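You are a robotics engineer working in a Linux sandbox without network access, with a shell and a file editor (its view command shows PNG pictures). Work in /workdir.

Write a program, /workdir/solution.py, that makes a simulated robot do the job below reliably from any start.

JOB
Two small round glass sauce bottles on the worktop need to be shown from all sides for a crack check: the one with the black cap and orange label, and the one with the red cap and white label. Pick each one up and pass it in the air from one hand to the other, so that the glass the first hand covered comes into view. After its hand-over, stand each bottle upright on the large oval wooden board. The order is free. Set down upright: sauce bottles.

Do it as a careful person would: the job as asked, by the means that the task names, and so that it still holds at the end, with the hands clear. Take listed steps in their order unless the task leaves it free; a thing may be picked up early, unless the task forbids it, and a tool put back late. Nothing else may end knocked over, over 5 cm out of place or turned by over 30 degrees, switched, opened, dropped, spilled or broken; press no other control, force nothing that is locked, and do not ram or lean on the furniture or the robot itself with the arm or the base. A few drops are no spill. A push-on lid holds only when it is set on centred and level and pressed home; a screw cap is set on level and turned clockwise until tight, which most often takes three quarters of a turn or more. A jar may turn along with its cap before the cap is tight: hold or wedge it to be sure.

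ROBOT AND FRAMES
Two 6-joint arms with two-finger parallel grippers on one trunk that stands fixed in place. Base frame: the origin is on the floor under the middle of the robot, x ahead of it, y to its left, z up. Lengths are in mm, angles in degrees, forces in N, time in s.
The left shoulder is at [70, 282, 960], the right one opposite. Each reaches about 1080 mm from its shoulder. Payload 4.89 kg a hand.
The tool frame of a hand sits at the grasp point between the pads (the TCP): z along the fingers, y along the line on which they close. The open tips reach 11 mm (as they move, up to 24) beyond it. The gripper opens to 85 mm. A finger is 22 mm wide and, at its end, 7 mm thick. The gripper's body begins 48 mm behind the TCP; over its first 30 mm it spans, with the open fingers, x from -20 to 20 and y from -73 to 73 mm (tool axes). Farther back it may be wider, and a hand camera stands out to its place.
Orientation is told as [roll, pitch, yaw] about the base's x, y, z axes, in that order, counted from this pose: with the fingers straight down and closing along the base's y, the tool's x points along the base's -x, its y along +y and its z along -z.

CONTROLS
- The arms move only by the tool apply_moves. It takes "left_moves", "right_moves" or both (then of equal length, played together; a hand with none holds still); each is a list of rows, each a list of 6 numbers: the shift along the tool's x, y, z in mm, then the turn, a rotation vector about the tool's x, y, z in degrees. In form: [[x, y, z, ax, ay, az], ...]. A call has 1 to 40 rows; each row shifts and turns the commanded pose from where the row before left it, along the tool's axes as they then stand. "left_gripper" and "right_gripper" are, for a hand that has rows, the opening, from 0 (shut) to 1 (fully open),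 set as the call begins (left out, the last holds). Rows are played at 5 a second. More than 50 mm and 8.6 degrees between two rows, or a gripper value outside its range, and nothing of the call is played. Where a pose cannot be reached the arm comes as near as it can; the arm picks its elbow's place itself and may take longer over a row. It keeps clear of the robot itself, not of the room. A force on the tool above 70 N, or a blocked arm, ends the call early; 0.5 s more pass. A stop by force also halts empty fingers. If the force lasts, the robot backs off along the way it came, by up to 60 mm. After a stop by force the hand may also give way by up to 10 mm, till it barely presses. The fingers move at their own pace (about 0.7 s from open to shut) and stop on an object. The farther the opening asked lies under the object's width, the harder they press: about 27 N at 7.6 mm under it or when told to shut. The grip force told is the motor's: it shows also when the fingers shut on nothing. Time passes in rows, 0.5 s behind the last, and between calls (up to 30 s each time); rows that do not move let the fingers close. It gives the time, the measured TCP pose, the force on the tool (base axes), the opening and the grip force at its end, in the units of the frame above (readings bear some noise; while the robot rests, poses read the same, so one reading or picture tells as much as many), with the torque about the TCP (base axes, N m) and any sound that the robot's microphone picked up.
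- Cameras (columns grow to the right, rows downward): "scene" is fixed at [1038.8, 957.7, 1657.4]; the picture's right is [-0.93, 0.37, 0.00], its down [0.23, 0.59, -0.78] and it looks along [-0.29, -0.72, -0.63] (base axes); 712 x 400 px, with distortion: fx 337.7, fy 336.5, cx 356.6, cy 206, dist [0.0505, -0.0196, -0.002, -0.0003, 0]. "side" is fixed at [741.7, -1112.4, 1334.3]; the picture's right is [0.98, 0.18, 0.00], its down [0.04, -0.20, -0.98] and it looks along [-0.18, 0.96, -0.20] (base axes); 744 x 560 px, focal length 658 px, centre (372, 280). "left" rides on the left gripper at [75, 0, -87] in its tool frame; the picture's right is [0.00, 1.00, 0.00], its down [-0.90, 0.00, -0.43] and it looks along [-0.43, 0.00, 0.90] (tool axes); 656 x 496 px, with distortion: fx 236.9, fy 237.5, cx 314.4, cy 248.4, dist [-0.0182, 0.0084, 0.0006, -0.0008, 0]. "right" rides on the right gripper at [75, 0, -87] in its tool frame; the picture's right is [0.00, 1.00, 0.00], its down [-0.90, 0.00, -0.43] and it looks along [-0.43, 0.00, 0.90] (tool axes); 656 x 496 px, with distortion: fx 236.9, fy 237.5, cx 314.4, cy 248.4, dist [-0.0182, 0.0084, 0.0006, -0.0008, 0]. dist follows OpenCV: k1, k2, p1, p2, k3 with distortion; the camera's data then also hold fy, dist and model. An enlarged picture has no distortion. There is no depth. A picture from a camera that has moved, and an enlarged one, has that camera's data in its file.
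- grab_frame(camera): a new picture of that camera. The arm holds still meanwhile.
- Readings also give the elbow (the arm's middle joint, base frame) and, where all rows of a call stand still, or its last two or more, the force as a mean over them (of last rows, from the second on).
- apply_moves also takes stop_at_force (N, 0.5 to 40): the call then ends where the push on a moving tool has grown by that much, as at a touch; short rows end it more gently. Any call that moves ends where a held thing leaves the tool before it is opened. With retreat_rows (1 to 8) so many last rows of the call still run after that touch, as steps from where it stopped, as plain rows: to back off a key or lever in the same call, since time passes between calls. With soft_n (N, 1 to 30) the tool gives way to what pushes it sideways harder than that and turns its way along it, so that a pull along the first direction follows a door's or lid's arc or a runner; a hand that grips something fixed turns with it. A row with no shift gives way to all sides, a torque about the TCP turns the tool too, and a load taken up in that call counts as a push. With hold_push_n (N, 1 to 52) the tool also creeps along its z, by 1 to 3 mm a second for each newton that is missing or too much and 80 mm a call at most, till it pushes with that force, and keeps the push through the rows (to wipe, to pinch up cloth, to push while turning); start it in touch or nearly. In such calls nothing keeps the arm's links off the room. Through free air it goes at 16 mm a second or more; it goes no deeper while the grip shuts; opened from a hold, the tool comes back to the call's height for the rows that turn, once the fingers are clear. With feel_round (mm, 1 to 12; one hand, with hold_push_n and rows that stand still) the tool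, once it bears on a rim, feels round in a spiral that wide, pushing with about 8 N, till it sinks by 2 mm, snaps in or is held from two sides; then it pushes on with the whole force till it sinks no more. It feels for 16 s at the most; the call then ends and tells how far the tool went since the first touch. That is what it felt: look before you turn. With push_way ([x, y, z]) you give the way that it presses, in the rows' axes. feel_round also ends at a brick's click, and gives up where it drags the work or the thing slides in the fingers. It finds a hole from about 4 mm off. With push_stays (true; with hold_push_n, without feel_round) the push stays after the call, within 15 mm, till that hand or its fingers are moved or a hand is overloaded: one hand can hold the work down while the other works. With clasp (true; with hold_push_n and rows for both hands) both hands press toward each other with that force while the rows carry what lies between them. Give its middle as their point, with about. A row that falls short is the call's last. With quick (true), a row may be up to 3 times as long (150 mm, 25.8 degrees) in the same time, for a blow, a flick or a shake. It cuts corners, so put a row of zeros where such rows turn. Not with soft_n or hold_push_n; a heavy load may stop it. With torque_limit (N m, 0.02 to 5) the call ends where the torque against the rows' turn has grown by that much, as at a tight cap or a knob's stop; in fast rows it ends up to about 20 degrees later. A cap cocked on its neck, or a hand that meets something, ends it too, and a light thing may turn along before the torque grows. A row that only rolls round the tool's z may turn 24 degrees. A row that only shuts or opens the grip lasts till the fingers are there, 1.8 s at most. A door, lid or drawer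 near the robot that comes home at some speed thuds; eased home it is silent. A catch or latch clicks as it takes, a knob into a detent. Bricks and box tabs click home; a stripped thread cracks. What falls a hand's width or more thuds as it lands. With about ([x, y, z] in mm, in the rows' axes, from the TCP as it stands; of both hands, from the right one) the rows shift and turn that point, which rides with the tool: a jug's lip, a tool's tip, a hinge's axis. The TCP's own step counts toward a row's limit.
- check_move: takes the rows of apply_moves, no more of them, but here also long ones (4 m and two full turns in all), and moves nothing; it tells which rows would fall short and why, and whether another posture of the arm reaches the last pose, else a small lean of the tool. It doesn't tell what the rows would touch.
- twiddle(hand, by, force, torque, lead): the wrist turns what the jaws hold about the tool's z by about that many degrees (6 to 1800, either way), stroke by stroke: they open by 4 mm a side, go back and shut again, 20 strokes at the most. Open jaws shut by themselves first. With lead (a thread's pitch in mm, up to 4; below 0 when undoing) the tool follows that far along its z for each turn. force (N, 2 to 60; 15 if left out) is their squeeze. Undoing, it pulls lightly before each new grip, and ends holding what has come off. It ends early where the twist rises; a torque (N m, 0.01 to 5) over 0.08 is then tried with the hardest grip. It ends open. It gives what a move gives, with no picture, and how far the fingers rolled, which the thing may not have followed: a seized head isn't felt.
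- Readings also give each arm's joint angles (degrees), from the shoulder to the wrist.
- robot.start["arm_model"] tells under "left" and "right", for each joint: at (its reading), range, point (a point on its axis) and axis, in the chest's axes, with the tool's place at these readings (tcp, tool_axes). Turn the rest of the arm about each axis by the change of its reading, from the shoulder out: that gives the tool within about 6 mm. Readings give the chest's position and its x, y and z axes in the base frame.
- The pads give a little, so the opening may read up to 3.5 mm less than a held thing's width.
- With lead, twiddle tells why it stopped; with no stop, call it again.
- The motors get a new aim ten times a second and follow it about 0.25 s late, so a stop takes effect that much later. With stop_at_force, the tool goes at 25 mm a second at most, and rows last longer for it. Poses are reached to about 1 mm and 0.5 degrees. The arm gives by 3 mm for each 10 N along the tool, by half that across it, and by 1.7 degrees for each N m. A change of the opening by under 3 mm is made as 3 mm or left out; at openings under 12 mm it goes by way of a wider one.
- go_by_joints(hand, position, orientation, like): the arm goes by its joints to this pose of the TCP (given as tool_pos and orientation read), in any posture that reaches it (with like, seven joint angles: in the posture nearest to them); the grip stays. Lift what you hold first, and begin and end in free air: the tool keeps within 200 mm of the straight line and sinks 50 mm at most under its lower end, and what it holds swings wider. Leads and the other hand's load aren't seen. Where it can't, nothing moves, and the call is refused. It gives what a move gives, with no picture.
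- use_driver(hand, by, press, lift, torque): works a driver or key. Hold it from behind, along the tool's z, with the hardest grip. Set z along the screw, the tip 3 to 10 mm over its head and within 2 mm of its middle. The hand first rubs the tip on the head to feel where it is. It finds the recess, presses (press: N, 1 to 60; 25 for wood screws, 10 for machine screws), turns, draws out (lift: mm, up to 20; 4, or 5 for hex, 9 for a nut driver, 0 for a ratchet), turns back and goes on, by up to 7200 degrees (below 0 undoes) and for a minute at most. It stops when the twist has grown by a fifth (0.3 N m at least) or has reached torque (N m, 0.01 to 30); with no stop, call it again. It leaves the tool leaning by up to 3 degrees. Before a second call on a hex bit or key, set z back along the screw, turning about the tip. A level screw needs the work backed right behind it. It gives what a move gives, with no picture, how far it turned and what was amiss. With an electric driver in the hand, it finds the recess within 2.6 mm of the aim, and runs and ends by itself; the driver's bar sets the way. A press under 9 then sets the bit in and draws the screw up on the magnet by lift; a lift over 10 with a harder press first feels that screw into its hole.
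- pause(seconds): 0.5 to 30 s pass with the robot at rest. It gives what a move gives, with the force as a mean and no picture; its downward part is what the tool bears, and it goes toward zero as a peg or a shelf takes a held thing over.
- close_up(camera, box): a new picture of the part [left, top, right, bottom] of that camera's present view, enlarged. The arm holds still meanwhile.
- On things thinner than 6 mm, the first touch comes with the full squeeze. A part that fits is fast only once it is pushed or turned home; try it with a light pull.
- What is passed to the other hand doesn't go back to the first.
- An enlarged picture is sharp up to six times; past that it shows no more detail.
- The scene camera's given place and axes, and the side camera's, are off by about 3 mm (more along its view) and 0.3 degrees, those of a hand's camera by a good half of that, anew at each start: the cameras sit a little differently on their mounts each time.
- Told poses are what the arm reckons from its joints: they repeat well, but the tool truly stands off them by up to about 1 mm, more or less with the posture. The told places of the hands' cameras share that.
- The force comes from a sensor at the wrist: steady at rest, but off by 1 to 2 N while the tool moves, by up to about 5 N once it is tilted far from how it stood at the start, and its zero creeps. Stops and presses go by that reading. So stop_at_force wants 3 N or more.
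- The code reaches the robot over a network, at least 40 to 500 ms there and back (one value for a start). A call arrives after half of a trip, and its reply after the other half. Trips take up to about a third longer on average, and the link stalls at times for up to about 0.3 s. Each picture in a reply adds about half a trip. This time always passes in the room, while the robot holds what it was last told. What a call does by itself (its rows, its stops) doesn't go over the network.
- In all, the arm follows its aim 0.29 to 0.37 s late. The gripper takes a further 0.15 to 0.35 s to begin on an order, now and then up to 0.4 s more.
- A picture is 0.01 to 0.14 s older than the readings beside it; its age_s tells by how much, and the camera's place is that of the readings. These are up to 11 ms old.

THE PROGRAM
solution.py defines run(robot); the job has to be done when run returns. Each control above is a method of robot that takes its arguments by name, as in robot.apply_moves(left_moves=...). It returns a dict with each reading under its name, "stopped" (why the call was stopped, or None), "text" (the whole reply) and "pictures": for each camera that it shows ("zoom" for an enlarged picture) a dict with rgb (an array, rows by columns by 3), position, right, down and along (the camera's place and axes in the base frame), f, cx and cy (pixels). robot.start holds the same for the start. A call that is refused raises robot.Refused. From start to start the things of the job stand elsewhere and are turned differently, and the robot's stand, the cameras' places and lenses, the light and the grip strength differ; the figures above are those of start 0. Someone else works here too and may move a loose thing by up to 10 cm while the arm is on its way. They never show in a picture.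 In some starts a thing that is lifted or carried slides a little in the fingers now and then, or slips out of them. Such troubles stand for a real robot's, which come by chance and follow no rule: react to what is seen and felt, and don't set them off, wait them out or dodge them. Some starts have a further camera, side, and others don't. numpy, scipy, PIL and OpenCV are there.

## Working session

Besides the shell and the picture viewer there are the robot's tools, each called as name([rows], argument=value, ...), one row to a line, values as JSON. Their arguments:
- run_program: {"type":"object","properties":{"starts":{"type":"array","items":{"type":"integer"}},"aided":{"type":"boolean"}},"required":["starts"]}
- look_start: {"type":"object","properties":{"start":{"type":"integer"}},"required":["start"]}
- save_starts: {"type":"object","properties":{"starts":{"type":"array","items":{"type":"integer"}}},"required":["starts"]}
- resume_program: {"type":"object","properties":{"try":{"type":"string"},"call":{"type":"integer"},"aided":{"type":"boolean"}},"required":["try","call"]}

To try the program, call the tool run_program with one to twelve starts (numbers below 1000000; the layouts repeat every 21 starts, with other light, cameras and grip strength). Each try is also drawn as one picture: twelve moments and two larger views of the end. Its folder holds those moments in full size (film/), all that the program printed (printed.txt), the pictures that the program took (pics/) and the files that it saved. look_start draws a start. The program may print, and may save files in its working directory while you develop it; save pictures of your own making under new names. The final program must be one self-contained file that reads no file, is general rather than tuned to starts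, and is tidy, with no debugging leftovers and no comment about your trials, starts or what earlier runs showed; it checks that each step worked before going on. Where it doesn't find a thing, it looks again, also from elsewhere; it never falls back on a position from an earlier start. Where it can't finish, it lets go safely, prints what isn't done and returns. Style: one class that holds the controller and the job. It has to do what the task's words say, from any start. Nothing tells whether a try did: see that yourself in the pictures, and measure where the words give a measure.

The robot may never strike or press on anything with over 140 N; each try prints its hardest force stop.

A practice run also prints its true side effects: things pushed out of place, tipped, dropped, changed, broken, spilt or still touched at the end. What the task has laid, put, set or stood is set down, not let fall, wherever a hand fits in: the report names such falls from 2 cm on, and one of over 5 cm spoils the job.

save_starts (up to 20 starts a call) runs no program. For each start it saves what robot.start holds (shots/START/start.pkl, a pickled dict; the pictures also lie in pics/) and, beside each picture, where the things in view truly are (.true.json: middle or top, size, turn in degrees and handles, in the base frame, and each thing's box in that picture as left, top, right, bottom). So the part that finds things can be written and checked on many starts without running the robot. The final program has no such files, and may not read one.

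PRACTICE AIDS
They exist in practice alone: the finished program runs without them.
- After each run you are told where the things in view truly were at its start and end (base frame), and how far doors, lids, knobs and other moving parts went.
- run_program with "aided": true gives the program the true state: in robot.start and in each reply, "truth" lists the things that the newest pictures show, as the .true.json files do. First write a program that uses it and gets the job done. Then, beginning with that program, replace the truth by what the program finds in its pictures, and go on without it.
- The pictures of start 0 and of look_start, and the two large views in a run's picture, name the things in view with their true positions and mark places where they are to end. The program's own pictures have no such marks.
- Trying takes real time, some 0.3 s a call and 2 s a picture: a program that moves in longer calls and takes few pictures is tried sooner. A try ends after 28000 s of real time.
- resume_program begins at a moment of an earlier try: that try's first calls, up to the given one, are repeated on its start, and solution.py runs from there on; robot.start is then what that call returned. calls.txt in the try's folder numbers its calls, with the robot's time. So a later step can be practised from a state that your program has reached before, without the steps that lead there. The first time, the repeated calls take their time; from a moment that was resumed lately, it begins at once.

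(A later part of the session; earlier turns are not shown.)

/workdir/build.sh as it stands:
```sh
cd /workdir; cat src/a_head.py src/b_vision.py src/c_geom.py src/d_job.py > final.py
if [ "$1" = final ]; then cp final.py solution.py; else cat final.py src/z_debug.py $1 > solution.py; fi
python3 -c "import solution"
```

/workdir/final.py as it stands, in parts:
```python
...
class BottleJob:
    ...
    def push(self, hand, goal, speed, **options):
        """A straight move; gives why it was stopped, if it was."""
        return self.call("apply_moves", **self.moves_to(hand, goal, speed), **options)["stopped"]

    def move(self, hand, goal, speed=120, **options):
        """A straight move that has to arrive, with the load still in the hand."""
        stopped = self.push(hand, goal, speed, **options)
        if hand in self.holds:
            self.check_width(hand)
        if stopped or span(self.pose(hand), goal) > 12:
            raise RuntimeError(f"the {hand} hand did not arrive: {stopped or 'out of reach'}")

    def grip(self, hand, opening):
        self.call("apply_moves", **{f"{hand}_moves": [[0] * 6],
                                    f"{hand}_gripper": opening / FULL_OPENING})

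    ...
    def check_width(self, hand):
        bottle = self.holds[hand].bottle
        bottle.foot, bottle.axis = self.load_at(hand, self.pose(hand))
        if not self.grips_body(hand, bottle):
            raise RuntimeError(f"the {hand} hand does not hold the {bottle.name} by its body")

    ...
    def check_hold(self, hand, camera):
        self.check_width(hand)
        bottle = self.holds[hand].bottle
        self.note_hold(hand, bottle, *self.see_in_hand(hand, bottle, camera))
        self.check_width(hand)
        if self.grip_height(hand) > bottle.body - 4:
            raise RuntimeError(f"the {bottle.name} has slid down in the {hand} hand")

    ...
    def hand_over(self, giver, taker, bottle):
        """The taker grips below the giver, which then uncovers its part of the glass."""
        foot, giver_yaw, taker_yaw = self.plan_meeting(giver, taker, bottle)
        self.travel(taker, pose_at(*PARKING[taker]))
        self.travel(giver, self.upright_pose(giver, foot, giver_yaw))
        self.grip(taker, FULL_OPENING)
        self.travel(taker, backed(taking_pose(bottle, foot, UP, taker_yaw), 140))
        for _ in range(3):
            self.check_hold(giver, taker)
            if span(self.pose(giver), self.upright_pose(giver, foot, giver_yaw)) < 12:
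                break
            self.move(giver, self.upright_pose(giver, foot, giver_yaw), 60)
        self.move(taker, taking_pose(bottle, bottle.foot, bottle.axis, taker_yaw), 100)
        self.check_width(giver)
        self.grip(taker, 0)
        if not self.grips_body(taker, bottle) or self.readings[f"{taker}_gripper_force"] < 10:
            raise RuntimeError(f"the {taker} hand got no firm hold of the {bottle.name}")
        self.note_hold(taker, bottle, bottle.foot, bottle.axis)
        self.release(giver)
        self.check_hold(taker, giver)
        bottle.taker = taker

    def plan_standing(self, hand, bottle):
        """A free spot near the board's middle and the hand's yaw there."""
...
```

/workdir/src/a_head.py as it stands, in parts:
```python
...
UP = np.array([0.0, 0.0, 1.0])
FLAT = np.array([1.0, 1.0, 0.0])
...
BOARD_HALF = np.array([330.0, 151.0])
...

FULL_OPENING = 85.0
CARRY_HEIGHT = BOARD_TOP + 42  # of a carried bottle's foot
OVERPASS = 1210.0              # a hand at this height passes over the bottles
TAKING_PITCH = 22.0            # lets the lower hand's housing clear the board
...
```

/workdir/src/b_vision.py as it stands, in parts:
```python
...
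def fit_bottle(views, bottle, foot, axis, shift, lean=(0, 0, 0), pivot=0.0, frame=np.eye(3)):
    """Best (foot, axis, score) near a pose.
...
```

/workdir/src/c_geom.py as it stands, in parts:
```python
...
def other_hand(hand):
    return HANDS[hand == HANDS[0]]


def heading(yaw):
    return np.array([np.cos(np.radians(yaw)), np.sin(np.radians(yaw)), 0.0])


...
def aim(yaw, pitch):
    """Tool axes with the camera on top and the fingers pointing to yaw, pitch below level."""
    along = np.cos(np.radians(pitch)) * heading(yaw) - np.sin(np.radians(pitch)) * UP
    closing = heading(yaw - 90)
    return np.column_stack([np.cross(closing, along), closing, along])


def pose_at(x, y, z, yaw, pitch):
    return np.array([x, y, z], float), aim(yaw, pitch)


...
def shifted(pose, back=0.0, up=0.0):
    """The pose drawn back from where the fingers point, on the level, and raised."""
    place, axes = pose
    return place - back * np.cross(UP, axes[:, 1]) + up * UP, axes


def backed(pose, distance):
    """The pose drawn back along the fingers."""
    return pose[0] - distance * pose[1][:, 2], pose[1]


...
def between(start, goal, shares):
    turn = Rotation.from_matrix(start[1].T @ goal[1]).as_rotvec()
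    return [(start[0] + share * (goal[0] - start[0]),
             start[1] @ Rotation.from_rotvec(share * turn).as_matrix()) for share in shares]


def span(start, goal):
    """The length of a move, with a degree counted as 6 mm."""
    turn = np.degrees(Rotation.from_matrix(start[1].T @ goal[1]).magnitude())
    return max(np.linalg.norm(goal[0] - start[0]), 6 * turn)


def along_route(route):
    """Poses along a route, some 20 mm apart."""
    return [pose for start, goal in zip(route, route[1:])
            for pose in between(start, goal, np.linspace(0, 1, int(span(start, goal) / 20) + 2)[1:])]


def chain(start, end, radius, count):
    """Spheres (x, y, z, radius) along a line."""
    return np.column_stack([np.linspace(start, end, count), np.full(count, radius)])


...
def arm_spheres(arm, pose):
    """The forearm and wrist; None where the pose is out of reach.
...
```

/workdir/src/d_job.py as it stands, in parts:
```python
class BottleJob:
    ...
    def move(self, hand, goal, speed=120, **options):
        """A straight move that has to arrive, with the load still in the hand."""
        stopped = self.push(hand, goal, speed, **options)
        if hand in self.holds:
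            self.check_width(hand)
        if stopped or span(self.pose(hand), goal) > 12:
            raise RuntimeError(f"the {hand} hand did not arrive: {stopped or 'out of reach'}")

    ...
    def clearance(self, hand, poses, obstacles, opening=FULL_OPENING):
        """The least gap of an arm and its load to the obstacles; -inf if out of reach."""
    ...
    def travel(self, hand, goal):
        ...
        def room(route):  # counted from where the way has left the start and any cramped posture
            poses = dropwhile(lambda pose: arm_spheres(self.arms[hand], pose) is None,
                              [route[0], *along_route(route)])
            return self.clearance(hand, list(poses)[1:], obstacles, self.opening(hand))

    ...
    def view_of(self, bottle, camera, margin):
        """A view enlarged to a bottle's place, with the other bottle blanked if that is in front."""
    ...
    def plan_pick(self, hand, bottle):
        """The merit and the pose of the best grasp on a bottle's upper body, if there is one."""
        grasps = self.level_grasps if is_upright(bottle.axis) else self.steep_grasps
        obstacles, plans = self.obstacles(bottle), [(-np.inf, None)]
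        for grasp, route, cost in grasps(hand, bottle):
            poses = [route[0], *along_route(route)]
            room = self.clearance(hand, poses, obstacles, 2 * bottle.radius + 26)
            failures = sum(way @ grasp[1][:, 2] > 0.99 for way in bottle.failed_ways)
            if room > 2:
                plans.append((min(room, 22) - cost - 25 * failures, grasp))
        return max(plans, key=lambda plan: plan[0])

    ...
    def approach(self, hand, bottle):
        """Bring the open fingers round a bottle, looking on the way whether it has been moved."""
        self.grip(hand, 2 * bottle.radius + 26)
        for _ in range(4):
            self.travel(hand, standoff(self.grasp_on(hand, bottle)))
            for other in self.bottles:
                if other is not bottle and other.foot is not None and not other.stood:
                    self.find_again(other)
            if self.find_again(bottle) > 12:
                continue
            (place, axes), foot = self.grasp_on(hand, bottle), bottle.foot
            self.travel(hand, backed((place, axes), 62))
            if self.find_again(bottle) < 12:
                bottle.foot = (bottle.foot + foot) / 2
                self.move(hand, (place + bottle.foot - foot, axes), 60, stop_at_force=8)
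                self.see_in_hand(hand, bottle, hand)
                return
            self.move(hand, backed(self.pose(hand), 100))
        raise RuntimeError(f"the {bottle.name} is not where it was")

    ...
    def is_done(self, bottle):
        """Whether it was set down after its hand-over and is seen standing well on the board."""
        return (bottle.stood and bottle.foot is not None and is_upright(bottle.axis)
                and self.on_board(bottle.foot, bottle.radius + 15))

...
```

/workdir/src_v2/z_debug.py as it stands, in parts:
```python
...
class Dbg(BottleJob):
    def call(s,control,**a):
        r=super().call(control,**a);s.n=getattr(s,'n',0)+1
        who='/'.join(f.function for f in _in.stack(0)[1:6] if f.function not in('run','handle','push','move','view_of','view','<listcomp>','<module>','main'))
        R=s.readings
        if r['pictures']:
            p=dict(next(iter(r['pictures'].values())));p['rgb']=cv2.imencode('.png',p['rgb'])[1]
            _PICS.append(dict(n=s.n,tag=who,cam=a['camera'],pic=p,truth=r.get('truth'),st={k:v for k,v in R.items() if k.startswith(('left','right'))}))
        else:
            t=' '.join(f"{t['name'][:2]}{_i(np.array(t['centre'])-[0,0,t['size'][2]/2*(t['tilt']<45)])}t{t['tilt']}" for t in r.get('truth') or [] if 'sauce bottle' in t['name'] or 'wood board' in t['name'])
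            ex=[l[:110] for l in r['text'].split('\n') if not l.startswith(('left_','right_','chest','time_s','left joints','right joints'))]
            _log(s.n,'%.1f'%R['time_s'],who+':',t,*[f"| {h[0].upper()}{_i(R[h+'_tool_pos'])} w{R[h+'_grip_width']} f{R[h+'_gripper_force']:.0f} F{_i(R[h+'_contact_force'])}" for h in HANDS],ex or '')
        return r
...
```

```bash
cd /workdir && python3 an.py runs/024_* runs/023_* runs/022_start[13]; grep -v "^    " runs/024_start18/log.txt | awk '/staged/{f=1} f' | cut -c1-190 | sed -n '1,14p;30,48p'
```

```text
024_start11 note 8 cross_over/<genexpr>/change_posture every row is in reach'] ; note 9 cross_over/<genexpr>/change_posture every row is in reach'] ; note 10 cross_over/<genexpr>/change_posture every row is in reach'] ; note 25 cross_over/<genexpr>/change_posture every row is in reach'] ; note 26 cross_over/<genexpr>/change_posture every row is in reach'] ; note 27 cross_over/<genexpr>/change_posture every row is in reach'] ; note 28 cross_over/<genexpr>/change_posture every row is in reach'] ; note 29 cross_over/<genexpr>/change_posture every row is in reach'] ; note 30 cross_over/<genexpr>/change_posture every row is in reach']
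024_start12 note 9 cross_over/<genexpr>/change_posture every row is in reach'] ; note 10 cross_over/<genexpr>/change_posture every row is in reach'] ; note 11 cross_over/<genexpr>/change_posture every row is in reach'] ; note 26 cross_over/<genexpr>/change_posture every row is in reach'] ; note 27 cross_over/<genexpr>/change_posture every row is in reach'] ; note 28 cross_over/<genexpr>/change_posture every row is in reach'] ; note 29 cross_over/<genexpr>/change_posture every row is in reach'] ; moved 82 grip/stand_on_board ch (array([725., 130., 967.]), 0) (array([725., 129., 927.]), 1)
024_start13 note 8 cross_over/<genexpr>/change_posture every row is in reach'] ; note 9 cross_over/<genexpr>/change_posture every row is in reach'] ; note 10 cross_over/<genexpr>/change_posture every row is in reach'] ; note 11 cross_over/<genexpr>/change_posture every row is in reach'] ; note 25 cross_over/<genexpr>/change_posture every row is in reach'] ; note 26 cross_over/<genexpr>/change_posture every row is in reach'] ; note 27 cross_over/<genexpr>/change_posture every row is in reach'] ; moved 80 grip/stand_on_board br (array([777., 101., 967.]), 0) (array([777., 101., 926.]), 0)
024_start14 note 7 cross_over/<genexpr>/change_posture every row is in reach'] ; note 8 cross_over/<genexpr>/change_posture every row is in reach'] ; note 9 cross_over/<genexpr>/change_posture every row is in reach'] ; note 10 cross_over/<genexpr>/change_posture every row is in reach'] ; note 11 cross_over/<genexpr>/change_posture every row is in reach'] ; note 26 cross_over/<genexpr>/change_posture every row is in reach'] ; note 27 cross_over/<genexpr>/change_posture every row is in reach'] ; note 28 cross_over/<genexpr>/change_posture every row is in reach'] ; note 29 cross_over/<genexpr>/change_posture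 every row is in reach'] ; slide 80 grip/stand_on_board L br 42->78
024_start15 note 7 cross_over/<genexpr>/change_posture every row is in reach'] ; note 8 cross_over/<genexpr>/change_posture every row is in reach'] ; note 9 cross_over/<genexpr>/change_posture every row is in reach'] ; note 10 cross_over/<genexpr>/change_posture every row is in reach'] ; note 11 cross_over/<genexpr>/change_posture every row is in reach'] ; note 26 cross_over/<genexpr>/change_posture every row is in reach'] ; note 27 cross_over/<genexpr>/change_posture every row is in reach'] ; note 28 cross_over/<genexpr>/change_posture every row is in reach']
024_start16 note 7 cross_over/<genexpr>/change_posture every row is in reach'] ; note 8 cross_over/<genexpr>/change_posture every row is in reach'] ; note 9 cross_over/<genexpr>/change_posture every row is in reach'] ; note 10 cross_over/<genexpr>/change_posture every row is in reach'] ; note 25 cross_over/<genexpr>/change_posture every row is in reach'] ; note 26 cross_over/<genexpr>/change_posture every row is in reach'] ; note 27 cross_over/<genexpr>/change_posture every row is in reach'] ; note 28 cross_over/<genexpr>/change_posture every row is in reach'] ; moved 82 grip/stand_on_board ch (array([725.,  52., 966.]), 0) (array([726.,  55., 926.]), 1)
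024_start17 note 8 cross_over/<genexpr>/change_posture every row is in reach'] ; note 9 cross_over/<genexpr>/change_posture every row is in reach'] ; note 10 cross_over/<genexpr>/change_posture every row is in reach'] ; note 11 cross_over/<genexpr>/change_posture every row is in reach'] ; note 25 cross_over/<genexpr>/change_posture every row is in reach'] ; note 26 cross_over/<genexpr>/change_posture every row is in reach'] ; note 27 cross_over/<genexpr>/change_posture every row is in reach'] ; note 28 cross_over/<genexpr>/change_posture every row is in reach']
024_start18 note 7 cross_over/<genexpr>/change_posture every row is in reach'] ; note 8 cross_over/<genexpr>/change_posture every row is in reach'] ; note 9 cross_over/<genexpr>/change_posture every row is in reach'] ; note 10 cross_over/<genexpr>/change_posture every row is in reach'] ; note 26 cross_over/<genexpr>/change_posture every row is in reach'] ; note 27 cross_over/<genexpr>/change_posture every row is in reach'] ; note 28 cross_over/<genexpr>/change_posture every row is in reach'] ; note 29 cross_over/<genexpr>/change_posture every row is in reach'] ; moved 72 grip/hand_over ch (array([ 839., -296.,  968.]), 0) (array([ 840., -297.,  900.]), 0) ; moved 75 travel/hand_over/hand_over ol (array(
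023_start10 note 7 cross_over/<genexpr>/change_posture every row is in reach'] ; note 8 cross_over/<genexpr>/change_posture every row is in reach'] ; note 9 cross_over/<genexpr>/change_posture every row is in reach'] ; note 10 cross_over/<genexpr>/change_posture every row is in reach'] ; note 11 cross_over/<genexpr>/change_posture every row is in reach'] ; note 12 cross_over/<genexpr>/change_posture every row is in reach'] ; note 26 cross_over/<genexpr>/change_posture every row is in reach'] ; note 27 cross_over/<genexpr>/change_posture every row is in reach'] ; note 28 cross_over/<genexpr>/change_posture every row is in reach']
023_start8 note 8 cross_over/<genexpr>/change_posture every row is in reach'] ; note 9 cross_over/<genexpr>/change_posture every row is in reach'] ; note 10 cross_over/<genexpr>/change_posture every row is in reach'] ; note 11 cross_over/<genexpr>/change_posture every row is in reach'] ; note 25 cross_over/<genexpr>/change_posture every row is in reach'] ; note 26 cross_over/<genexpr>/change_posture every row is in reach'] ; note 27 cross_over/<genexpr>/change_posture every row is in reach'] ; note 28 cross_over/<genexpr>/change_posture every row is in reach'] ; note 29 cross_over/<genexpr>/change_posture every row is in reach'] ; note 30 cross_over/<genexpr>/change_posture every row is in reach']
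023_start9 note 8 cross_over/<genexpr>/change_posture every row is in reach'] ; note 9 cross_over/<genexpr>/change_posture every row is in reach'] ; note 10 cross_over/<genexpr>/change_posture every row is in reach'] ; note 11 cross_over/<genexpr>/change_posture every row is in reach'] ; note 26 cross_over/<genexpr>/change_posture every row is in reach'] ; note 27 cross_over/<genexpr>/change_posture every row is in reach'] ; note 28 cross_over/<genexpr>/change_posture every row is in reach']
022_start1 note 9 cross_over/<genexpr>/change_posture/stage every row is in reach'] ; note 10 cross_over/<genexpr>/change_posture/stage every row is in reach'] ; note 26 cross_over/<genexpr>/change_posture/stage every row is in reach'] ; note 27 cross_over/<genexpr>/change_posture/stage every row is in reach'] ; note 28 cross_over/<genexpr>/change_posture/stage every row is in reach'] ; note 29 cross_over/<genexpr>/change_posture/stage every row is in reach'] ; tilt 72 stage br 32 ; tilt 73 lower/stage br 32 ; moved 74 grip/release/stage br (array([761., 218., 924.]), 32) (array([767., 200., 916.]), 43) ; moved 75 release/stage br (array([767., 200., 916.]), 43) (array([699., 160., 993.]), 60) ; moved 
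022_start3 note 7 cross_over/<genexpr>/change_posture/stage every row is in reach'] ; note 8 cross_over/<genexpr>/change_posture/stage every row is in reach'] ; note 9 cross_over/<genexpr>/change_posture/stage every row is in reach'] ; note 10 cross_over/<genexpr>/change_posture/stage every row is in reach'] ; note 11 cross_over/<genexpr>/change_posture/stage every row is in reach'] ; note 12 cross_over/<genexpr>/change_posture/stage every row is in reach'] ; note 25 cross_over/<genexpr>/change_posture/stage every row is in reach'] ; note 26 cross_over/<genexpr>/change_posture/stage every row is in reach'] ; note 27 cross_over/<genexpr>/change_posture/stage every row is in reach'] ; note 28 cross_over/
approach/approach/pick 24 e11@8 z-2..5 s1.94@11 med2.8 lean0
approach/pick 2 e4@1 z-1..-1 s2.61@1 med3.0 lean0
approach/pick/stage 2 e9@3 z0..2 s2.80@3 med3.0 lean0
board 48 e40@8 z0..0 s0.17@3 med0.4 lean0
check_hold/hand_over 8 e5@1 z-2..1 s2.17@3 med2.5 lean1
check_hold/hand_over/hand_over 44 e8@17 z-6..4 s1.80@18 med2.4 lean1
check_hold/pick 29 e12@3 z-3..6 s1.95@14 med2.6 lean0
check_hold/pick/stage 2 e7@3 z0..2 s2.29@3 med2.5 lean0
check_hold/stand_on_board 4 e5@1 z-1..0 s1.63@1 med1.9 lean1
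check_hold/stand_on_board/stand_on_board 24 e7@15 z-2..3 s1.78@17 med2.5 lean1
false approach/approach/pick 1 max 3.46@18
false approach/pick 2 max 3.22@1
false check_hold/pick 3 max 2.91@18
false find_again/approach 54 max 3.64@3
false find_again/confirm 62 max 3.52@3
false survey 71 max 2.16@3
false survey/stage 8 max 0.73@1
find_again/approach 79 e6@1 z-4..4 s1.66@3 med3.3 lean0
find_again/confirm 86 e8@1 z-27..4 s-0.66@1 med3.4 lean0
survey 22 e3@16 z-2..4 s1.02@8 med2.0 lean0
survey/stage 4 e2@1 z-1..4 s1.87@3 med2.1 lean0
=== staged drop
72 89.1 grip/hand_over: br[961,-167,900]t0 ol[750,180,900]t0 ch[840,-297,900]t0 | R[834,-299,1048] w84.6 f0 F[-0,5,0] | L[571,35,1200] w85.0 f0 F[0,-1,1] 
73 90.8 grip/hand_over: br[961,-167,900]t0 ol[750,180,900]t0 ch[840,-296,900]t0 | R[834,-299,1048] w29.6 f28 F[0,4,1] | L[571,34,1200] w85.0 f0 F[0,-1,0] 
74 94.1 travel/hand_over/hand_over: br[961,-167,900]t0 ol[750,180,900]t0 ch[840,-296,900]t0 | R[834,-299,1048] w29.6 f29 F[0,4,1] | L[571,380,1199] w85.0 f0 F[-1,-1,2] 
75 98.8 travel/hand_over/hand_over: br[961,-167,900]t0 ol[748,184,900]t0 ch[770,-58,991]t56 | R[771,-5,1047] w30.8 f29 F[2,4,2] | L[571,380,1199] w85.0 f0 F[-0,-1,2] 
!!! RuntimeError: the right hand does not hold the chilli sauce bottle by its body
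76 101.2 lower/let_go/let_go: br[961,-167,900]t0 ol[748,184,900]t0 ch[763,-65,981]t66 | R[771,-5,1027] w29.6 f29 F[2,4,2] | L[571,380,1199] w85.0 f0 F[-0,-1,2] ['stopped in row 9 (right hand
77 102.6 lower/let_go/let_go: br[961,-167,900]t0 ol[748,184,900]t0 ch[763,-64,980]t67 | R[771,-4,1027] w29.6 f29 F[1,4,2] | L[571,380,1199] w85.0 f0 F[-1,-0,2] ['stopped in row 4 (right hand
78 104.5 grip/release/let_go/let_go: br[961,-167,900]t0 ol[748,184,900]t0 ch[776,-62,951]t90 | R[771,-5,1026] w85.0 f0 F[1,3,2] | L[571,380,1199] w85.0 f0 F[-1,-1,2] 
79 106.8 release/let_go/let_go: br[961,-167,900]t0 ol[748,184,900]t0 ch[776,-62,951]t90 | R[711,-108,1043] w85.0 f0 F[1,3,1] | L[571,380,1199] w85.0 f0 F[-1,-1,2] 
80 109.6 travel/travel_both/confirm: br[961,-167,900]t0 ol[748,184,900]t0 ch[776,-62,951]t90 | R[500,-162,1200] w85.0 f0 F[-0,4,1] | L[571,380,1199] w85.0 f0 F[-1,-1,1] 
81 112.0 travel/travel_both/confirm: br[961,-167,900]t0 ol[748,184,900]t0 ch[776,-62,951]t90 | R[500,-162,1200] w85.0 f0 F[-0,4,1] | L[499,159,1200] w85.0 f0 F[-0,-0,1] 
84 114.7 travel/travel_both/confirm: br[961,-167,900]t0 ol[748,184,900]t0 ch[776,-62,951]t90 | R[643,-256,1201] w85.0 f0 F[0,5,1] | L[499,160,1200] w85.0 f0 F[0,-0,1] 
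85 116.5 travel/travel_both/confirm: br[961,-167,900]t0 ol[748,184,900]t0 ch[776,-62,951]t90 | R[643,-256,1201] w85.0 f0 F[-0,6,1] | L[596,70,1199] w85.0 f0 F[0,-0,1] 
115 188.6 cross_over/<genexpr>/change_posture/pick: br[961,-167,900]t0 ol[748,184,900]t0 ch[776,-62,951]t90 | R[600,-420,1230] w85.0 f0 F[0,4,-0] | L[499,70,1200] w85.0 f0 F[0,-0,1] ["right 
116 188.6 cross_over/<genexpr>/change_posture/pick: br[961,-167,900]t0 ol[748,184,900]t0 ch[776,-62,951]t90 | R[600,-420,1230] w85.0 f0 F[0,4,-0] | L[499,70,1200] w85.0 f0 F[0,-0,1] ["right 
117 188.6 cross_over/<genexpr>/change_posture/pick: br[961,-167,900]t0 ol[748,184,900]t0 ch[776,-62,951]t90 | R[600,-420,1230] w85.0 f0 F[0,4,-0] | L[499,70,1200] w85.0 f0 F[0,-0,1] ['every 
118 188.6 cross_over/<genexpr>/change_posture/pick: br[961,-167,900]t0 ol[748,184,900]t0 ch[776,-62,951]t90 | R[600,-420,1230] w85.0 f0 F[0,4,-0] | L[499,70,1200] w85.0 f0 F[0,-0,1] ['every 
119 188.6 cross_over/<genexpr>/change_posture/pick: br[961,-167,900]t0 ol[748,184,900]t0 ch[776,-62,951]t90 | R[600,-420,1230] w85.0 f0 F[0,4,-0] | L[499,70,1200] w85.0 f0 F[0,-0,1] ['every 
120 188.6 cross_over/<genexpr>/change_posture/pick: br[961,-167,900]t0 ol[748,184,900]t0 ch[776,-62,951]t90 | R[600,-420,1230] w85.0 f0 F[0,4,-0] | L[499,70,1200] w85.0 f0 F[0,-0,1] ["right 
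121 188.6 cross_over/<genexpr>/change_posture/pick: br[961,-167,900]t0 ol[748,184,900]t0 ch[776,-62,951]t90 | R[600,-420,1230] w85.0 f0 F[0,4,-0] | L[499,70,1200] w85.0 f0 F[0,-0,1] ["right 
122 188.6 cross_over/<genexpr>/change_posture/pick: br[961,-167,900]t0 ol[748,184,900]t0 ch[776,-62,951]t90 | R[600,-420,1230] w85.0 f0 F[0,4,-0] | L[499,70,1200] w85.0 f0 F[0,-0,1] ["right 
123 188.6 cross_over/<genexpr>/change_posture/pick: br[961,-167,900]t0 ol[748,184,900]t0 ch[776,-62,951]t90 | R[600,-420,1230] w85.0 f0 F[0,4,-0] | L[499,70,1200] w85.0 f0 F[0,-0,1] ["right 
124 188.6 cross_over/<genexpr>/change_posture/pick: br[961,-167,900]t0 ol[748,184,900]t0 ch[776,-62,951]t90 | R[600,-420,1230] w85.0 f0 F[0,4,-0] | L[499,70,1200] w85.0 f0 F[0,-0,1] ["right 
125 188.6 cross_over/<genexpr>/change_posture/pick: br[961,-167,900]t0 ol[748,184,900]t0 ch[776,-62,951]t90 | R[600,-420,1230] w85.0 f0 F[0,4,-0] | L[499,70,1200] w85.0 f0 F[0,-0,1] ["right 
126 191.9 cross_over/<genexpr>/change_posture/pick: br[961,-167,900]t0 ol[748,184,900]t0 ch[776,-62,951]t90 | R[600,-421,1230] w85.0 f0 F[1,4,2] | L[499,70,1200] w85.0 f0 F[-0,-0,1] 
127 196.0 change_posture/pick: br[961,-167,900]t0 ol[748,184,900]t0 ch[776,-62,951]t90 | R[600,-420,1230] w85.0 f0 F[-0,0,-1] | L[499,70,1200] w85.0 f0 F[0,-1,1] 
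128 202.5 change_posture/pick: br[961,-167,900]t0 ol[748,184,900]t0 ch[776,-62,951]t90 | R[600,-420,1230] w85.0 f0 F[-0,0,-1] | L[499,70,1200] w85.0 f0 F[0,-1,1] 
129 208.0 pick: br[961,-167,900]t0 ol[748,184,900]t0 ch[776,-62,951]t90 | R[600,-420,1230] w85.0 f0 F[-0,1,-0] | L[499,70,1200] w85.0 f0 F[0,-1,1] 
130 209.3 grip/approach/approach/pick: br[961,-167,900]t0 ol[748,184,900]t0 ch[776,-62,951]t90 | R[600,-420,1230] w76.4 f0 F[0,1,-0] | L[499,70,1200] w85.0 f0 F[0,-0,1] 
131 213.4 travel/approach/approach: br[961,-167,900]t0 ol[748,184,900]t0 ch[776,-62,951]t90 | R[773,-63,1148] w76.4 f0 F[-0,0,-1] | L[499,70,1200] w85.0 f0 F[-0,-1,1] 
136 218.8 travel/approach/approach: br[961,-167,900]t0 ol[748,184,900]t0 ch[776,-62,951]t90 | R[772,-63,1019] w76.4 f0 F[-0,1,-0] | L[498,70,1200] w85.0 f0 F[-0,-0,1] 
139 224.6 approach/approach/pick: br[961,-167,900]t0 ol[748,184,900]t0 ch[776,-62,951]t90 | R[772,-63,956] w76.4 f0 F[-0,1,-1] | L[499,70,1200] w85.0 f0 F[-0,-0,1] 
```

```bash
cd /workdir && python3 - <<'E'
p='src/d_job.py';s=open(p).read()
s=s.replace('''        """A straight move that has to arrive, with the load still in the hand."""
        stopped = self.push(hand, goal, speed, **options)
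        if hand in self.holds:
            self.check_width(hand)
''','''        """A straight move that has to arrive, with whatever was held still in the hand."""
        stopped = self.push(hand, goal, speed, **options)
        for holder in self.holds:
            self.check_width(holder)
''')
s=s.replace('''        self.check_hold(taker, giver)
        bottle.taker = taker
''','''        bottle.taker = taker
        self.check_hold(taker, giver)
''')
s=s.replace('''        self.check_width(giver)
        self.grip(taker, 0)
''','''        self.grip(taker, 0)
''')
open(p,'w').write(s)
p='src/z_debug.py';s=open(p).read()
s=s.replace("s.n=getattr(s,'n',0)+1\n","s.n=getattr(s,'n',0)+1\n        if control=='check_move': return r\n")
open(p,'w').write(s)
E
sh build.sh; awk 'length>100{print FILENAME":"FNR": "length": "$0}' src/[a-d]_*.py; python3 -m pyflakes final.py 2>&1 | head
```

```text
src/b_vision.py:199: 102:         scores[(np.linalg.norm(feet - feet[best], axis=1) < 20) & (axes @ axes[best] > 0.8)] = -np.inf
src/b_vision.py:209: 102:         local = (BOARD_HALF[1] + grow) * np.cos(angles) + 1j * (BOARD_HALF[0] + grow) * np.sin(angles)
src/c_geom.py:66: 101:             for pose in between(start, goal, np.linspace(0, 1, int(span(start, goal) / 20) + 2)[1:])]
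src/c_geom.py:79: 104:         parts += [chain((x, sign * (half + 4), 14), (x, sign * (half + 4), -25), 5, 6) for x in (-7, 7)]
src/c_geom.py:149: 104:     elbow = arm.base + part * outward + np.sqrt(arm.upper ** 2 - part ** 2) * np.cross(outward, lateral)
src/d_job.py:179: 101:         """A view enlarged to a bottle's place, with the other bottle blanked if that is in front."""
src/d_job.py:212: 103:         return base * FLAT + np.clip(distance - 330, 510, 640) * heading(yaw) + 1200 * UP, aim(yaw, 25)
src/d_job.py:230: 101:         """Look for a bottle round its last place; gives how far off it is, inf if it isn't there."""
src/d_job.py:248: 102:         """Find the bottles: where they were, else from the lookouts, else from others, fallen too."""
src/d_job.py:319: 102:         foot, axis, score = fit_bottle([self.view_of(bottle, camera, 45)], bottle, lower, bottle.axis,
src/d_job.py:435: 103:         self.move(hand, backed(self.pose(hand), 30) if fallen else shifted(self.pose(hand), 5, 30), 60)
src/d_job.py:458: 101:             room = min(self.clearance(hand, [backed(pose, back) for back in (0, 65, 130)], obstacles)
src/d_job.py:532: 101:             if bottle.foot is not None and not self.is_done(bottle) and bottle.taker in (None, hand):
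src/d_job.py:536: 103:                     tasks.append((merit - 0.1 * distance - 10 * len(bottle.failed_ways), hand, bottle))
src/d_job.py:576: 101:                 print(f"Not done: the {bottle.name} was handed over, but is not stood on the board.")
src/d_job.py:578: 101:                 print(f"Not done: the {bottle.name} was neither handed over nor stood on the board.")
python3.13: No module named pyflakes
```

```bash
cd /workdir && python3 - <<'E'
def sub(p,pairs):
    s=open(p).read()
    for a,b in pairs:
        assert s.count(a)==1,(p,a,s.count(a))
        s=s.replace(a,b)
    open(p,'w').write(s)
sub('src/b_vision.py',[
('''        scores[(np.linalg.norm(feet - feet[best], axis=1) < 20) & (axes @ axes[best] > 0.8)] = -np.inf
''','''        alike = (np.linalg.norm(feet - feet[best], axis=1) < 20) & (axes @ axes[best] > 0.8)
        scores[alike] = -np.inf
'''),
('''        local = (BOARD_HALF[1] + grow) * np.cos(angles) + 1j * (BOARD_HALF[0] + grow) * np.sin(angles)
''','''        long, short = BOARD_HALF + grow
        local = short * np.cos(angles) + 1j * long * np.sin(angles)
'''),
])
sub('src/c_geom.py',[
('''    """Poses along a route, some 20 mm apart."""
    return [pose for start, goal in zip(route, route[1:])
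            for pose in between(start, goal, np.linspace(0, 1, int(span(start, goal) / 20) + 2)[1:])]
''','''    """Poses along a route, some 20 mm apart."""
    poses = route[:1]
    for start, goal in zip(route, route[1:]):
        poses += between(start, goal, np.linspace(0, 1, int(span(start, goal) / 20) + 2)[1:])
    return poses
'''),
('''        parts += [chain((x, sign * (half + 4), 14), (x, sign * (half + 4), -25), 5, 6) for x in (-7, 7)]
''','''        finger = sign * (half + 4)
        parts += [chain((x, finger, 14), (x, finger, -25), 5, 6) for x in (-7, 7)]
'''),
('''    elbow = arm.base + part * outward + np.sqrt(arm.upper ** 2 - part ** 2) * np.cross(outward, lateral)
''','''    rise = np.sqrt(max(0, arm.upper ** 2 - part ** 2))
    elbow = arm.base + part * outward + rise * np.cross(outward, lateral)
'''),
])
sub('src/d_job.py',[
('''            poses = dropwhile(lambda pose: arm_spheres(self.arms[hand], pose) is None,
                              [route[0], *along_route(route)])
''','''            poses = dropwhile(lambda pose: arm_spheres(self.arms[hand], pose) is None,
                              along_route(route))
'''),
('''            poses = [route[0], *along_route(route)]
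            room = self.clearance(hand, poses, obstacles, 2 * bottle.radius + 26)
''','''            room = self.clearance(hand, along_route(route), obstacles, 2 * bottle.radius + PLAY)
'''),
("self.grip(hand, 2 * bottle.radius + 26)","self.grip(hand, 2 * bottle.radius + PLAY)"),
('with the other bottle blanked if that is in front."""','with the other bottle blanked if in front."""'),
('''        return base * FLAT + np.clip(distance - 330, 510, 640) * heading(yaw) + 1200 * UP, aim(yaw, 25)
''','''        x, y, _ = base + np.clip(distance - 330, 510, 640) * heading(yaw)
        return pose_at(x, y, 1200, yaw, 25)
'''),
("gives how far off it is, inf if it isn't there.","gives how far off it is, inf if not there."),
('''        """Find the bottles: where they were, else from the lookouts, else from others, fallen too."""
''','''        """Find the bottles where they were, else from the lookouts, at last also as fallen."""
'''),
('''        foot, axis, score = fit_bottle([self.view_of(bottle, camera, 45)], bottle, lower, bottle.axis,
                                       (9, 6, 27), (0.25 * from_aside, 0, 0), height + 18, frame)
''','''        views = [self.view_of(bottle, camera, 45)]
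        foot, axis, score = fit_bottle(views, bottle, lower, bottle.axis, (9, 6, 27),
                                       (0.25 * from_aside, 0, 0), height + 18, frame)
'''),
('''        self.move(hand, backed(self.pose(hand), 30) if fallen else shifted(self.pose(hand), 5, 30), 60)
''','''        grasp = self.pose(hand)
        self.move(hand, backed(grasp, 30) if fallen else shifted(grasp, 5, 30), 60)
'''),
('''            room = min(self.clearance(hand, [backed(pose, back) for back in (0, 65, 130)], obstacles)
                       for hand, pose in poses.items())
''','''            room = min(self.clearance(hand, [pose, backed(pose, 65), backed(pose, 130)], obstacles)
                       for hand, pose in poses.items())
'''),
('''            if bottle.foot is not None and not self.is_done(bottle) and bottle.taker in (None, hand):
                merit, grasp = self.plan_pick(hand, bottle)
                if grasp is not None:
                    distance = np.linalg.norm(bottle.foot - self.arms[hand].base)
                    tasks.append((merit - 0.1 * distance - 10 * len(bottle.failed_ways), hand, bottle))
''','''            if bottle.foot is None or self.is_done(bottle) or bottle.taker == other_hand(hand):
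                continue
            merit, grasp = self.plan_pick(hand, bottle)
            if grasp is not None:
                distance = np.linalg.norm(bottle.foot - self.arms[hand].base)
                tasks.append((merit - 0.1 * distance - 10 * len(bottle.failed_ways), hand, bottle))
'''),
('was handed over, but is not stood on the board.','was handed over, but not stood on the board.'),
('was neither handed over nor stood on the board.','has not been handed over and set down.'),
])
sub('src/a_head.py',[
('FULL_OPENING = 85.0\n','FULL_OPENING = 85.0\nPLAY = 26.0                    # by which the fingers open wider than a bottle to pick it up\n'),
])
E
sh build.sh final; awk 'length>100{print FILENAME":"FNR": "length": "$0}' src/[a-d]_*.py; cat src/a_head.py; sed -n 60,150p src/d_job.py; sed -n '/def pick/,/def plan_meeting/p' src/d_job.py
```

```text
"""Pass two sauce bottles from hand to hand and stand them on the oval board.

One hand takes a bottle by its upper body, the other takes it over by its lower
body and sets it down. Things are found by fitting their outline and colours to
the pictures. Lengths are in mm, angles in degrees.
"""
from contextlib import suppress
from itertools import dropwhile, product
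from types import SimpleNamespace

import cv2
import numpy as np
from scipy.spatial.transform import Rotation

UP = np.array([0.0, 0.0, 1.0])
FLAT = np.array([1.0, 1.0, 0.0])
HANDS = ("right", "left")

WORKTOP = 900.0
BOARD_TOP = 926.0
BOARD_HALF = np.array([330.0, 151.0])
WORK_AREA = (560, -650), (1110, 650)
CAP_RADIUS, CAP_HEIGHT = 14.9, 24.0

# Heights over the foot: where the round body ends, the top, and the two places to grip.
BOTTLES = (
    dict(name="chilli sauce bottle", cap="red", radius=25.0, body=100.0, top=160.0,
         upper_grip=78.0, lower_grip=33.0),
    dict(name="brown sauce bottle", cap="black", radius=23.0, body=120.0, top=190.0,
         upper_grip=90.0, lower_grip=42.0),
)

# Pairs of places (x, y, z, yaw, pitch) from which a hand's camera overlooks the worktop.
LOOKOUTS = (
    dict(right=(600, -400, 1190, 22, 32), left=(560, 230, 1200, -5, 45)),
    dict(right=(620, -200, 1190, 5, 32), left=(640, 170, 1200, -38, 32)),
)
OTHER_LOOKOUTS = (
    dict(right=(620, -560, 1190, 10, 30), left=(600, 460, 1200, 0, 30)),
    dict(right=(500, -190, 1200, 15, 38), left=(500, 190, 1200, -15, 38)),
)
PARKING = dict(right=(570, -380, 1200, 10, 25), left=(570, 380, 1200, -10, 25))

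# An arm has two postures: the plain one for fingers that point down, and one with the wrist rolled
# over for a level hand with its camera on top. At a place in free air, these aims (yaw toward the
# other arm, pitch) lead from each up to the aim where two wrist axes line up and the postures meet.
ROLLING_PLACE = dict(right=(600, -420, 1230), left=(600, 420, 1230))
PLAIN_AIMS = ((166, 90), (46, 90), (46, 20))
ROLLED_AIMS = ((0, 0), (46, -20))

FULL_OPENING = 85.0
PLAY = 26.0                    # by which the fingers open wider than a bottle to pick it up
CARRY_HEIGHT = BOARD_TOP + 42  # of a carried bottle's foot
OVERPASS = 1210.0              # a hand at this height passes over the bottles
TAKING_PITCH = 22.0            # lets the lower hand's housing clear the board
FAIR_MATCH, SURE_MATCH = 1.0, 1.6  # scores of a bottle
BOARD_MATCH = 0.12
ROUNDS = 12


    def grip(self, hand, opening):
        self.call("apply_moves", **{f"{hand}_moves": [[0] * 6],
                                    f"{hand}_gripper": opening / FULL_OPENING})

    def obstacles(self, without=None):
        known = [b for b in self.bottles if b.foot is not None and b is not without]
        return np.vstack([np.empty((0, 4))] + [bottle_spheres(b, b.foot, b.axis) for b in known])

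    def clearance(self, hand, poses, obstacles, opening=FULL_OPENING):
        """The least gap of an arm and its load to the obstacles; -inf if out of reach."""
        least = np.inf
        for pose in poses:
            arm = arm_spheres(self.arms[hand], pose)
            if arm is None:
                return -np.inf
            parts = [arm, hand_spheres(pose, opening)]
            if hand in self.holds:
                parts.append(bottle_spheres(self.holds[hand].bottle, *self.load_at(hand, pose)))
            least = min(least, gap(np.vstack(parts), obstacles))
        return least

    def travel(self, hand, goal):
        """Go to a pose on the shortest way that is clear of the bottles and the other arm."""
        start, hold, other = self.pose(hand), self.holds.get(hand), other_hand(hand)
        if span(start, goal) < 4:
            return
        parts = [self.obstacles(hold and hold.bottle), hand_spheres(self.pose(other), FULL_OPENING),
                 arm_spheres(self.arms[other], self.pose(other))]
        obstacles = np.vstack([part for part in parts if part is not None])

        def room(route):  # counted from where the way has left the start and any cramped posture
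            poses = dropwhile(lambda pose: arm_spheres(self.arms[hand], pose) is None,
                              along_route(route))
            return self.clearance(hand, list(poses)[1:], obstacles, self.opening(hand))

        def detours(pose):
            rise = max(0, OVERPASS - pose[0][2])
            return [[], [shifted(pose, 90)], [shifted(pose, 0, rise)], [shifted(pose, 90, rise)]]

        routes = [[start, *out, *via, *home, goal] for out, via, home in product(
            detours(start), ([], [pose_at(*PARKING[hand])]), detours(goal))]
        routes.sort(key=lambda route: sum(map(span, route, route[1:])) + 40 * len(route))
        enough = np.clip(room([goal, goal]) - 3, 3, 25)
        route = next((route for route in routes if room(route) >= enough), None)
        route = route or max(routes, key=room)
        if room(route) < 3:
            raise RuntimeError(f"the {hand} hand has no clear way")
        for pose in route[1:]:
            self.move(hand, pose, 120 if hold else 230)

    def travel_both(self, goals):
        """Bring both hands to their poses, first the one that makes room for the other."""
        def inward_step(hand):
            return self.arms[hand].inward * (goals[hand][0] - self.pose(hand)[0])[1]

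        for hand in sorted(HANDS, key=inward_step):
            self.travel(hand, goals[hand])

    def is_rolled(self, hand):
        return self.readings[f"{hand}_joint angles"][5] < 0

    def change_posture(self, hand, rolled):
        """Roll a wrist over, or back, unless it is so already."""
        if self.is_rolled(hand) == rolled:
            return
        way_in, way_out = (PLAIN_AIMS, ROLLED_AIMS) if rolled else (ROLLED_AIMS, PLAIN_AIMS)
        if self.pose(hand)[0][2] < OVERPASS - 70 or not rolled:
            self.travel(hand, self.swung_home(hand, self.pose(hand)))
        for yaw, pitch in way_in:
            self.move(hand, self.rolling_pose(hand, yaw, pitch), 200)
        if not any(self.cross_over(hand, *way_out[-1]) for _ in range(4)):
            raise RuntimeError(f"the {hand} arm did not change its posture")
        for yaw, pitch in way_out[-2::-1]:
            self.move(hand, self.rolling_pose(hand, yaw, pitch), 200)

    def rolling_pose(self, hand, yaw, pitch):
        return pose_at(*ROLLING_PLACE[hand], self.arms[hand].inward * yaw, pitch)

    def cross_over(self, hand, yaw, pitch):
        """Try to pitch through where the postures meet; only a way that hits it is in reach."""
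        start, was_rolled = self.pose(hand), self.is_rolled(hand)
        goals = [self.rolling_pose(hand, yaw + off, pitch) for off in np.arange(-3, 3.1, 0.5)]
        goals = [goal for goal in goals if f"{hand} hand would fall short"
                 not in self.call("check_move", **self.moves_to(hand, goal, 200))] or goals
        goal = goals[len(goals) // 2]
        self.push(hand, goal, 200)
        if span(self.pose(hand), goal) < 12 and self.is_rolled(hand) != was_rolled:
            return True
        self.move(hand, start, 200)
        return False
    def pick(self, hand, bottle):
        """Take a bottle and bring it out, upright, over the free front of the worktop."""
        fallen, grasp = not is_upright(bottle.axis), self.grasp_on(hand, bottle)
        try:
            self.travel_both({each: self.facing(each, bottle.foot) for each in HANDS})
            if fallen:
                self.change_posture(hand, rolled=False)
                self.move(hand, self.swung_home(hand, grasp), 230)
            self.approach(hand, bottle)
        except RuntimeError:
            bottle.failed_ways.append(grasp[1][:, 2])
            raise
        bottle.stood = False
        self.grip(hand, 0)
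        self.note_hold(hand, bottle, bottle.foot, bottle.axis)
        self.check_width(hand)
        grasp = self.pose(hand)
        self.move(hand, backed(grasp, 30) if fallen else shifted(grasp, 5, 30), 60)
        self.check_hold(hand, hand)
        if fallen:
            self.move(hand, backed(self.pose(hand), 140))
            self.change_posture(hand, rolled=True)
            self.travel(other_hand(hand), pose_at(*PARKING[other_hand(hand)]))
            self.hover_over_board(hand, bottle)
            self.check_hold(hand, hand)
        else:
            self.move(hand, shifted(self.pose(hand), 20, max(0, CARRY_HEIGHT - bottle.foot[2])), 60)
            self.move(hand, shifted(self.pose(hand), max(0, bottle.foot[0] - self.board[0] - 70)))

    # -------------------------------------------------------------- handing over and setting down

    def plan_meeting(self, giver, taker, bottle):
```

run_program(starts=[300,301,302,303,304,305,306,307,308,309,310,311])

```text
start 300: the program ran to its end; ended at 269 s after 160 calls; force stops 0; side effects: none; picture: runs/025_start300/film.png
truly, at the start (base frame, mm): brown sauce bottle middle [1067.0, -201.0, 995.0], turned -148.0 degrees; olive wood board middle [800.0, 180.0, 913.0], turned -177.0 degrees; chilli sauce bottle middle [991.0, -201.0, 980.0], turned 85.0 degrees
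truly, at the end (base frame, mm): brown sauce bottle middle [789.0, 84.0, 1021.0], turned -65.0 degrees; olive wood board middle [800.0, 180.0, 913.0], turned -177.0 degrees; chilli sauce bottle middle [842.0, 247.0, 1006.0], turned 180.0 degrees
The chilli sauce bottle was handed over and stands on the board.
The brown sauce bottle was handed over and stands on the board.

start 301: the program ran to its end; ended at 244 s after 166 calls; force stops 0; side effects: none; picture: runs/025_start301/film.png
truly, at the start (base frame, mm): brown sauce bottle middle [934.0, -226.0, 995.0], turned 140.0 degrees; olive wood board middle [750.0, 180.0, 913.0], turned -177.0 degrees; chilli sauce bottle middle [1017.0, -142.0, 980.0], turned -72.0 degrees
truly, at the end (base frame, mm): brown sauce bottle middle [799.0, 252.0, 1021.0], turned -120.0 degrees; olive wood board middle [750.0, 180.0, 913.0], turned -177.0 degrees; chilli sauce bottle middle [744.0, 90.0, 1006.0], turned 7.0 degrees; dish brush middle [730.0, 720.0, 920.0], turned -90.0 degrees
Looking again, as the brown sauce bottle has slid down in the right hand.
The chilli sauce bottle was handed over and stands on the board.
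The brown sauce bottle was handed over and stands on the board.

start 302: the program ran to its end; ended at 228 s after 167 calls; force stops 0; side effects: none; picture: runs/025_start302/film.png
truly, at the start (base frame, mm): brown sauce bottle middle [1022.0, -77.0, 995.0], turned 170.0 degrees; olive wood board middle [760.0, 306.0, 913.0], turned -173.0 degrees; chilli sauce bottle middle [953.0, -159.0, 980.0], turned -57.0 degrees
truly, at the end (base frame, mm): brown sauce bottle middle [755.0, 210.0, 1021.0], turned -106.0 degrees; olive wood board middle [760.0, 306.0, 913.0], turned -173.0 degrees; chilli sauce bottle middle [798.0, 376.0, 1006.0], turned 43.0 degrees
Looking again, as the chilli sauce bottle has slid down in the right hand.
The chilli sauce bottle was handed over and stands on the board.
The brown sauce bottle was handed over and stands on the board.

start 303: the program ran to its end; ended at 235 s after 142 calls; force stops 0; side effects: none; picture: runs/025_start303/film.png
truly, at the start (base frame, mm): brown sauce bottle middle [903.0, -176.0, 995.0], turned -79.0 degrees; olive wood board middle [750.0, 230.0, 913.0], turned -177.0 degrees; chilli sauce bottle middle [971.0, -88.0, 980.0], turned -144.0 degrees
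truly, at the end (base frame, mm): brown sauce bottle middle [793.0, 297.0, 1021.0], turned 16.0 degrees; olive wood board middle [750.0, 230.0, 913.0], turned -177.0 degrees; chilli sauce bottle middle [746.0, 133.0, 1006.0], turned -66.0 degrees
The chilli sauce bottle was handed over and stands on the board.
The brown sauce bottle was handed over and stands on the board.

start 304: the program ran to its end; ended at 208 s after 141 calls; force stops 0; side effects: none; picture: runs/025_start304/film.png
truly, at the start (base frame, mm): brown sauce bottle middle [887.0, -156.0, 995.0], turned -125.0 degrees; olive wood board middle [750.0, 230.0, 913.0], turned -177.0 degrees; chilli sauce bottle middle [1011.0, -67.0, 980.0], turned -24.0 degrees
truly, at the end (base frame, mm): brown sauce bottle middle [791.0, 295.0, 1021.0], turned -33.0 degrees; olive wood board middle [750.0, 230.0, 913.0], turned -177.0 degrees; chilli sauce bottle middle [738.0, 134.0, 1006.0], turned 53.0 degrees
The chilli sauce bottle was handed over and stands on the board.
The brown sauce bottle was handed over and stands on the board.

start 305: the program ran to its end; ended at 227 s after 141 calls; force stops 0; side effects: none; picture: runs/025_start305/film.png
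truly, at the start (base frame, mm): brown sauce bottle middle [932.0, -252.0, 995.0], turned -29.0 degrees; olive wood board middle [750.0, 230.0, 913.0], turned -177.0 degrees; chilli sauce bottle middle [965.0, -147.0, 980.0], turned -81.0 degrees
truly, at the end (base frame, mm): brown sauce bottle middle [793.0, 301.0, 1021.0], turned 72.0 degrees; olive wood board middle [750.0, 230.0, 913.0], turned -177.0 degrees; chilli sauce bottle middle [739.0, 139.0, 1006.0], turned 1.0 degrees
The chilli sauce bottle was handed over and stands on the board.
The brown sauce bottle was handed over and stands on the board.

start 306: the program ran to its end; ended at 241 s after 141 calls; force stops 0; side effects: none; picture: runs/025_start306/film.png
truly, at the start (base frame, mm): brown sauce bottle middle [987.0, -41.0, 995.0], turned 46.0 degrees; olive wood board middle [714.0, 303.0, 913.0], turned 177.0 degrees; chilli sauce bottle middle [930.0, -175.0, 980.0], turned 36.0 degrees
truly, at the end (base frame, mm): brown sauce bottle middle [697.0, 213.0, 1021.0], turned 125.0 degrees; olive wood board middle [714.0, 303.0, 913.0], turned 177.0 degrees; chilli sauce bottle middle [761.0, 369.0, 1006.0], turned 136.0 degrees
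The chilli sauce bottle was handed over and stands on the board.
The brown sauce bottle was handed over and stands on the board.

start 307: the program ran to its end; ended at 208 s after 141 calls; force stops 0; side effects: none; picture: runs/025_start307/film.png
truly, at the start (base frame, mm): brown sauce bottle middle [882.0, -114.0, 995.0], turned -77.0 degrees; olive wood board middle [750.0, 280.0, 913.0], turned -177.0 degrees; chilli sauce bottle middle [961.0, -97.0, 980.0], turned -91.0 degrees
truly, at the end (base frame, mm): brown sauce bottle middle [799.0, 348.0, 1021.0], turned 19.0 degrees; olive wood board middle [750.0, 280.0, 913.0], turned -177.0 degrees; chilli sauce bottle middle [742.0, 187.0, 1006.0], turned -1.0 degrees
The chilli sauce bottle was handed over and stands on the board.
The brown sauce bottle was handed over and stands on the board.

start 308: the program ran to its end; ended at 213 s after 141 calls; force stops 0; side effects: none; picture: runs/025_start308/film.png
truly, at the start (base frame, mm): brown sauce bottle middle [870.0, -194.0, 995.0], turned 29.0 degrees; olive wood board middle [750.0, 230.0, 913.0], turned -177.0 degrees; chilli sauce bottle middle [998.0, -107.0, 980.0], turned -114.0 degrees
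truly, at the end (base frame, mm): brown sauce bottle middle [795.0, 304.0, 1021.0], turned 123.0 degrees; olive wood board middle [750.0, 230.0, 913.0], turned -177.0 degrees; chilli sauce bottle middle [742.0, 141.0, 1006.0], turned -34.0 degrees
The chilli sauce bottle was handed over and stands on the board.
The brown sauce bottle was handed over and stands on the board.

start 309: the program ran to its end; ended at 223 s after 142 calls; force stops 0; side effects: none; picture: runs/025_start309/film.png
truly, at the start (base frame, mm): brown sauce bottle middle [892.0, -271.0, 995.0], turned -138.0 degrees; olive wood board middle [741.0, 221.0, 913.0], turned 2.0 degrees; chilli sauce bottle middle [984.0, -162.0, 980.0], turned 113.0 degrees
truly, at the end (base frame, mm): brown sauce bottle middle [791.0, 293.0, 1021.0], turned -38.0 degrees; olive wood board middle [741.0, 221.0, 913.0], turned 2.0 degrees; chilli sauce bottle middle [736.0, 133.0, 1006.0], turned -165.0 degrees; dish brush middle [730.0, 720.0, 920.0], turned -90.0 degrees
The chilli sauce bottle was handed over and stands on the board.
The brown sauce bottle was handed over and stands on the board.

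start 310: the program ran to its end; ended at 208 s after 141 calls; force stops 0; side effects: none; picture: runs/025_start310/film.png
truly, at the start (base frame, mm): brown sauce bottle middle [986.0, -171.0, 995.0], turned -43.0 degrees; olive wood board middle [707.0, 228.0, 913.0], turned -179.0 degrees; chilli sauce bottle middle [909.0, -308.0, 980.0], turned 74.0 degrees
truly, at the end (base frame, mm): brown sauce bottle middle [690.0, 131.0, 1021.0], turned 37.0 degrees; olive wood board middle [707.0, 228.0, 913.0], turned -179.0 degrees; chilli sauce bottle middle [750.0, 290.0, 1006.0], turned 175.0 degrees; dish brush middle [730.0, 720.0, 920.0], turned -90.0 degrees
The chilli sauce bottle was handed over and stands on the board.
The brown sauce bottle was handed over and stands on the board.

start 311: the program ran to its end; ended at 220 s after 143 calls; force stops 0; side effects: none; picture: runs/025_start311/film.png
truly, at the start (base frame, mm): brown sauce bottle middle [852.0, -253.0, 995.0], turned 59.0 degrees; olive wood board middle [719.0, 151.0, 913.0], turned 176.0 degrees; chilli sauce bottle middle [989.0, -178.0, 980.0], turned -102.0 degrees
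truly, at the end (base frame, mm): brown sauce bottle middle [777.0, 215.0, 1021.0], turned 152.0 degrees; olive wood board middle [719.0, 151.0, 913.0], turned 176.0 degrees; chilli sauce bottle middle [700.0, 62.0, 1006.0], turned -25.0 degrees; dish brush middle [730.0, 720.0, 920.0], turned -90.0 degrees
The chilli sauce bottle was handed over and stands on the board.
The brown sauce bottle was handed over and stands on the board.
```

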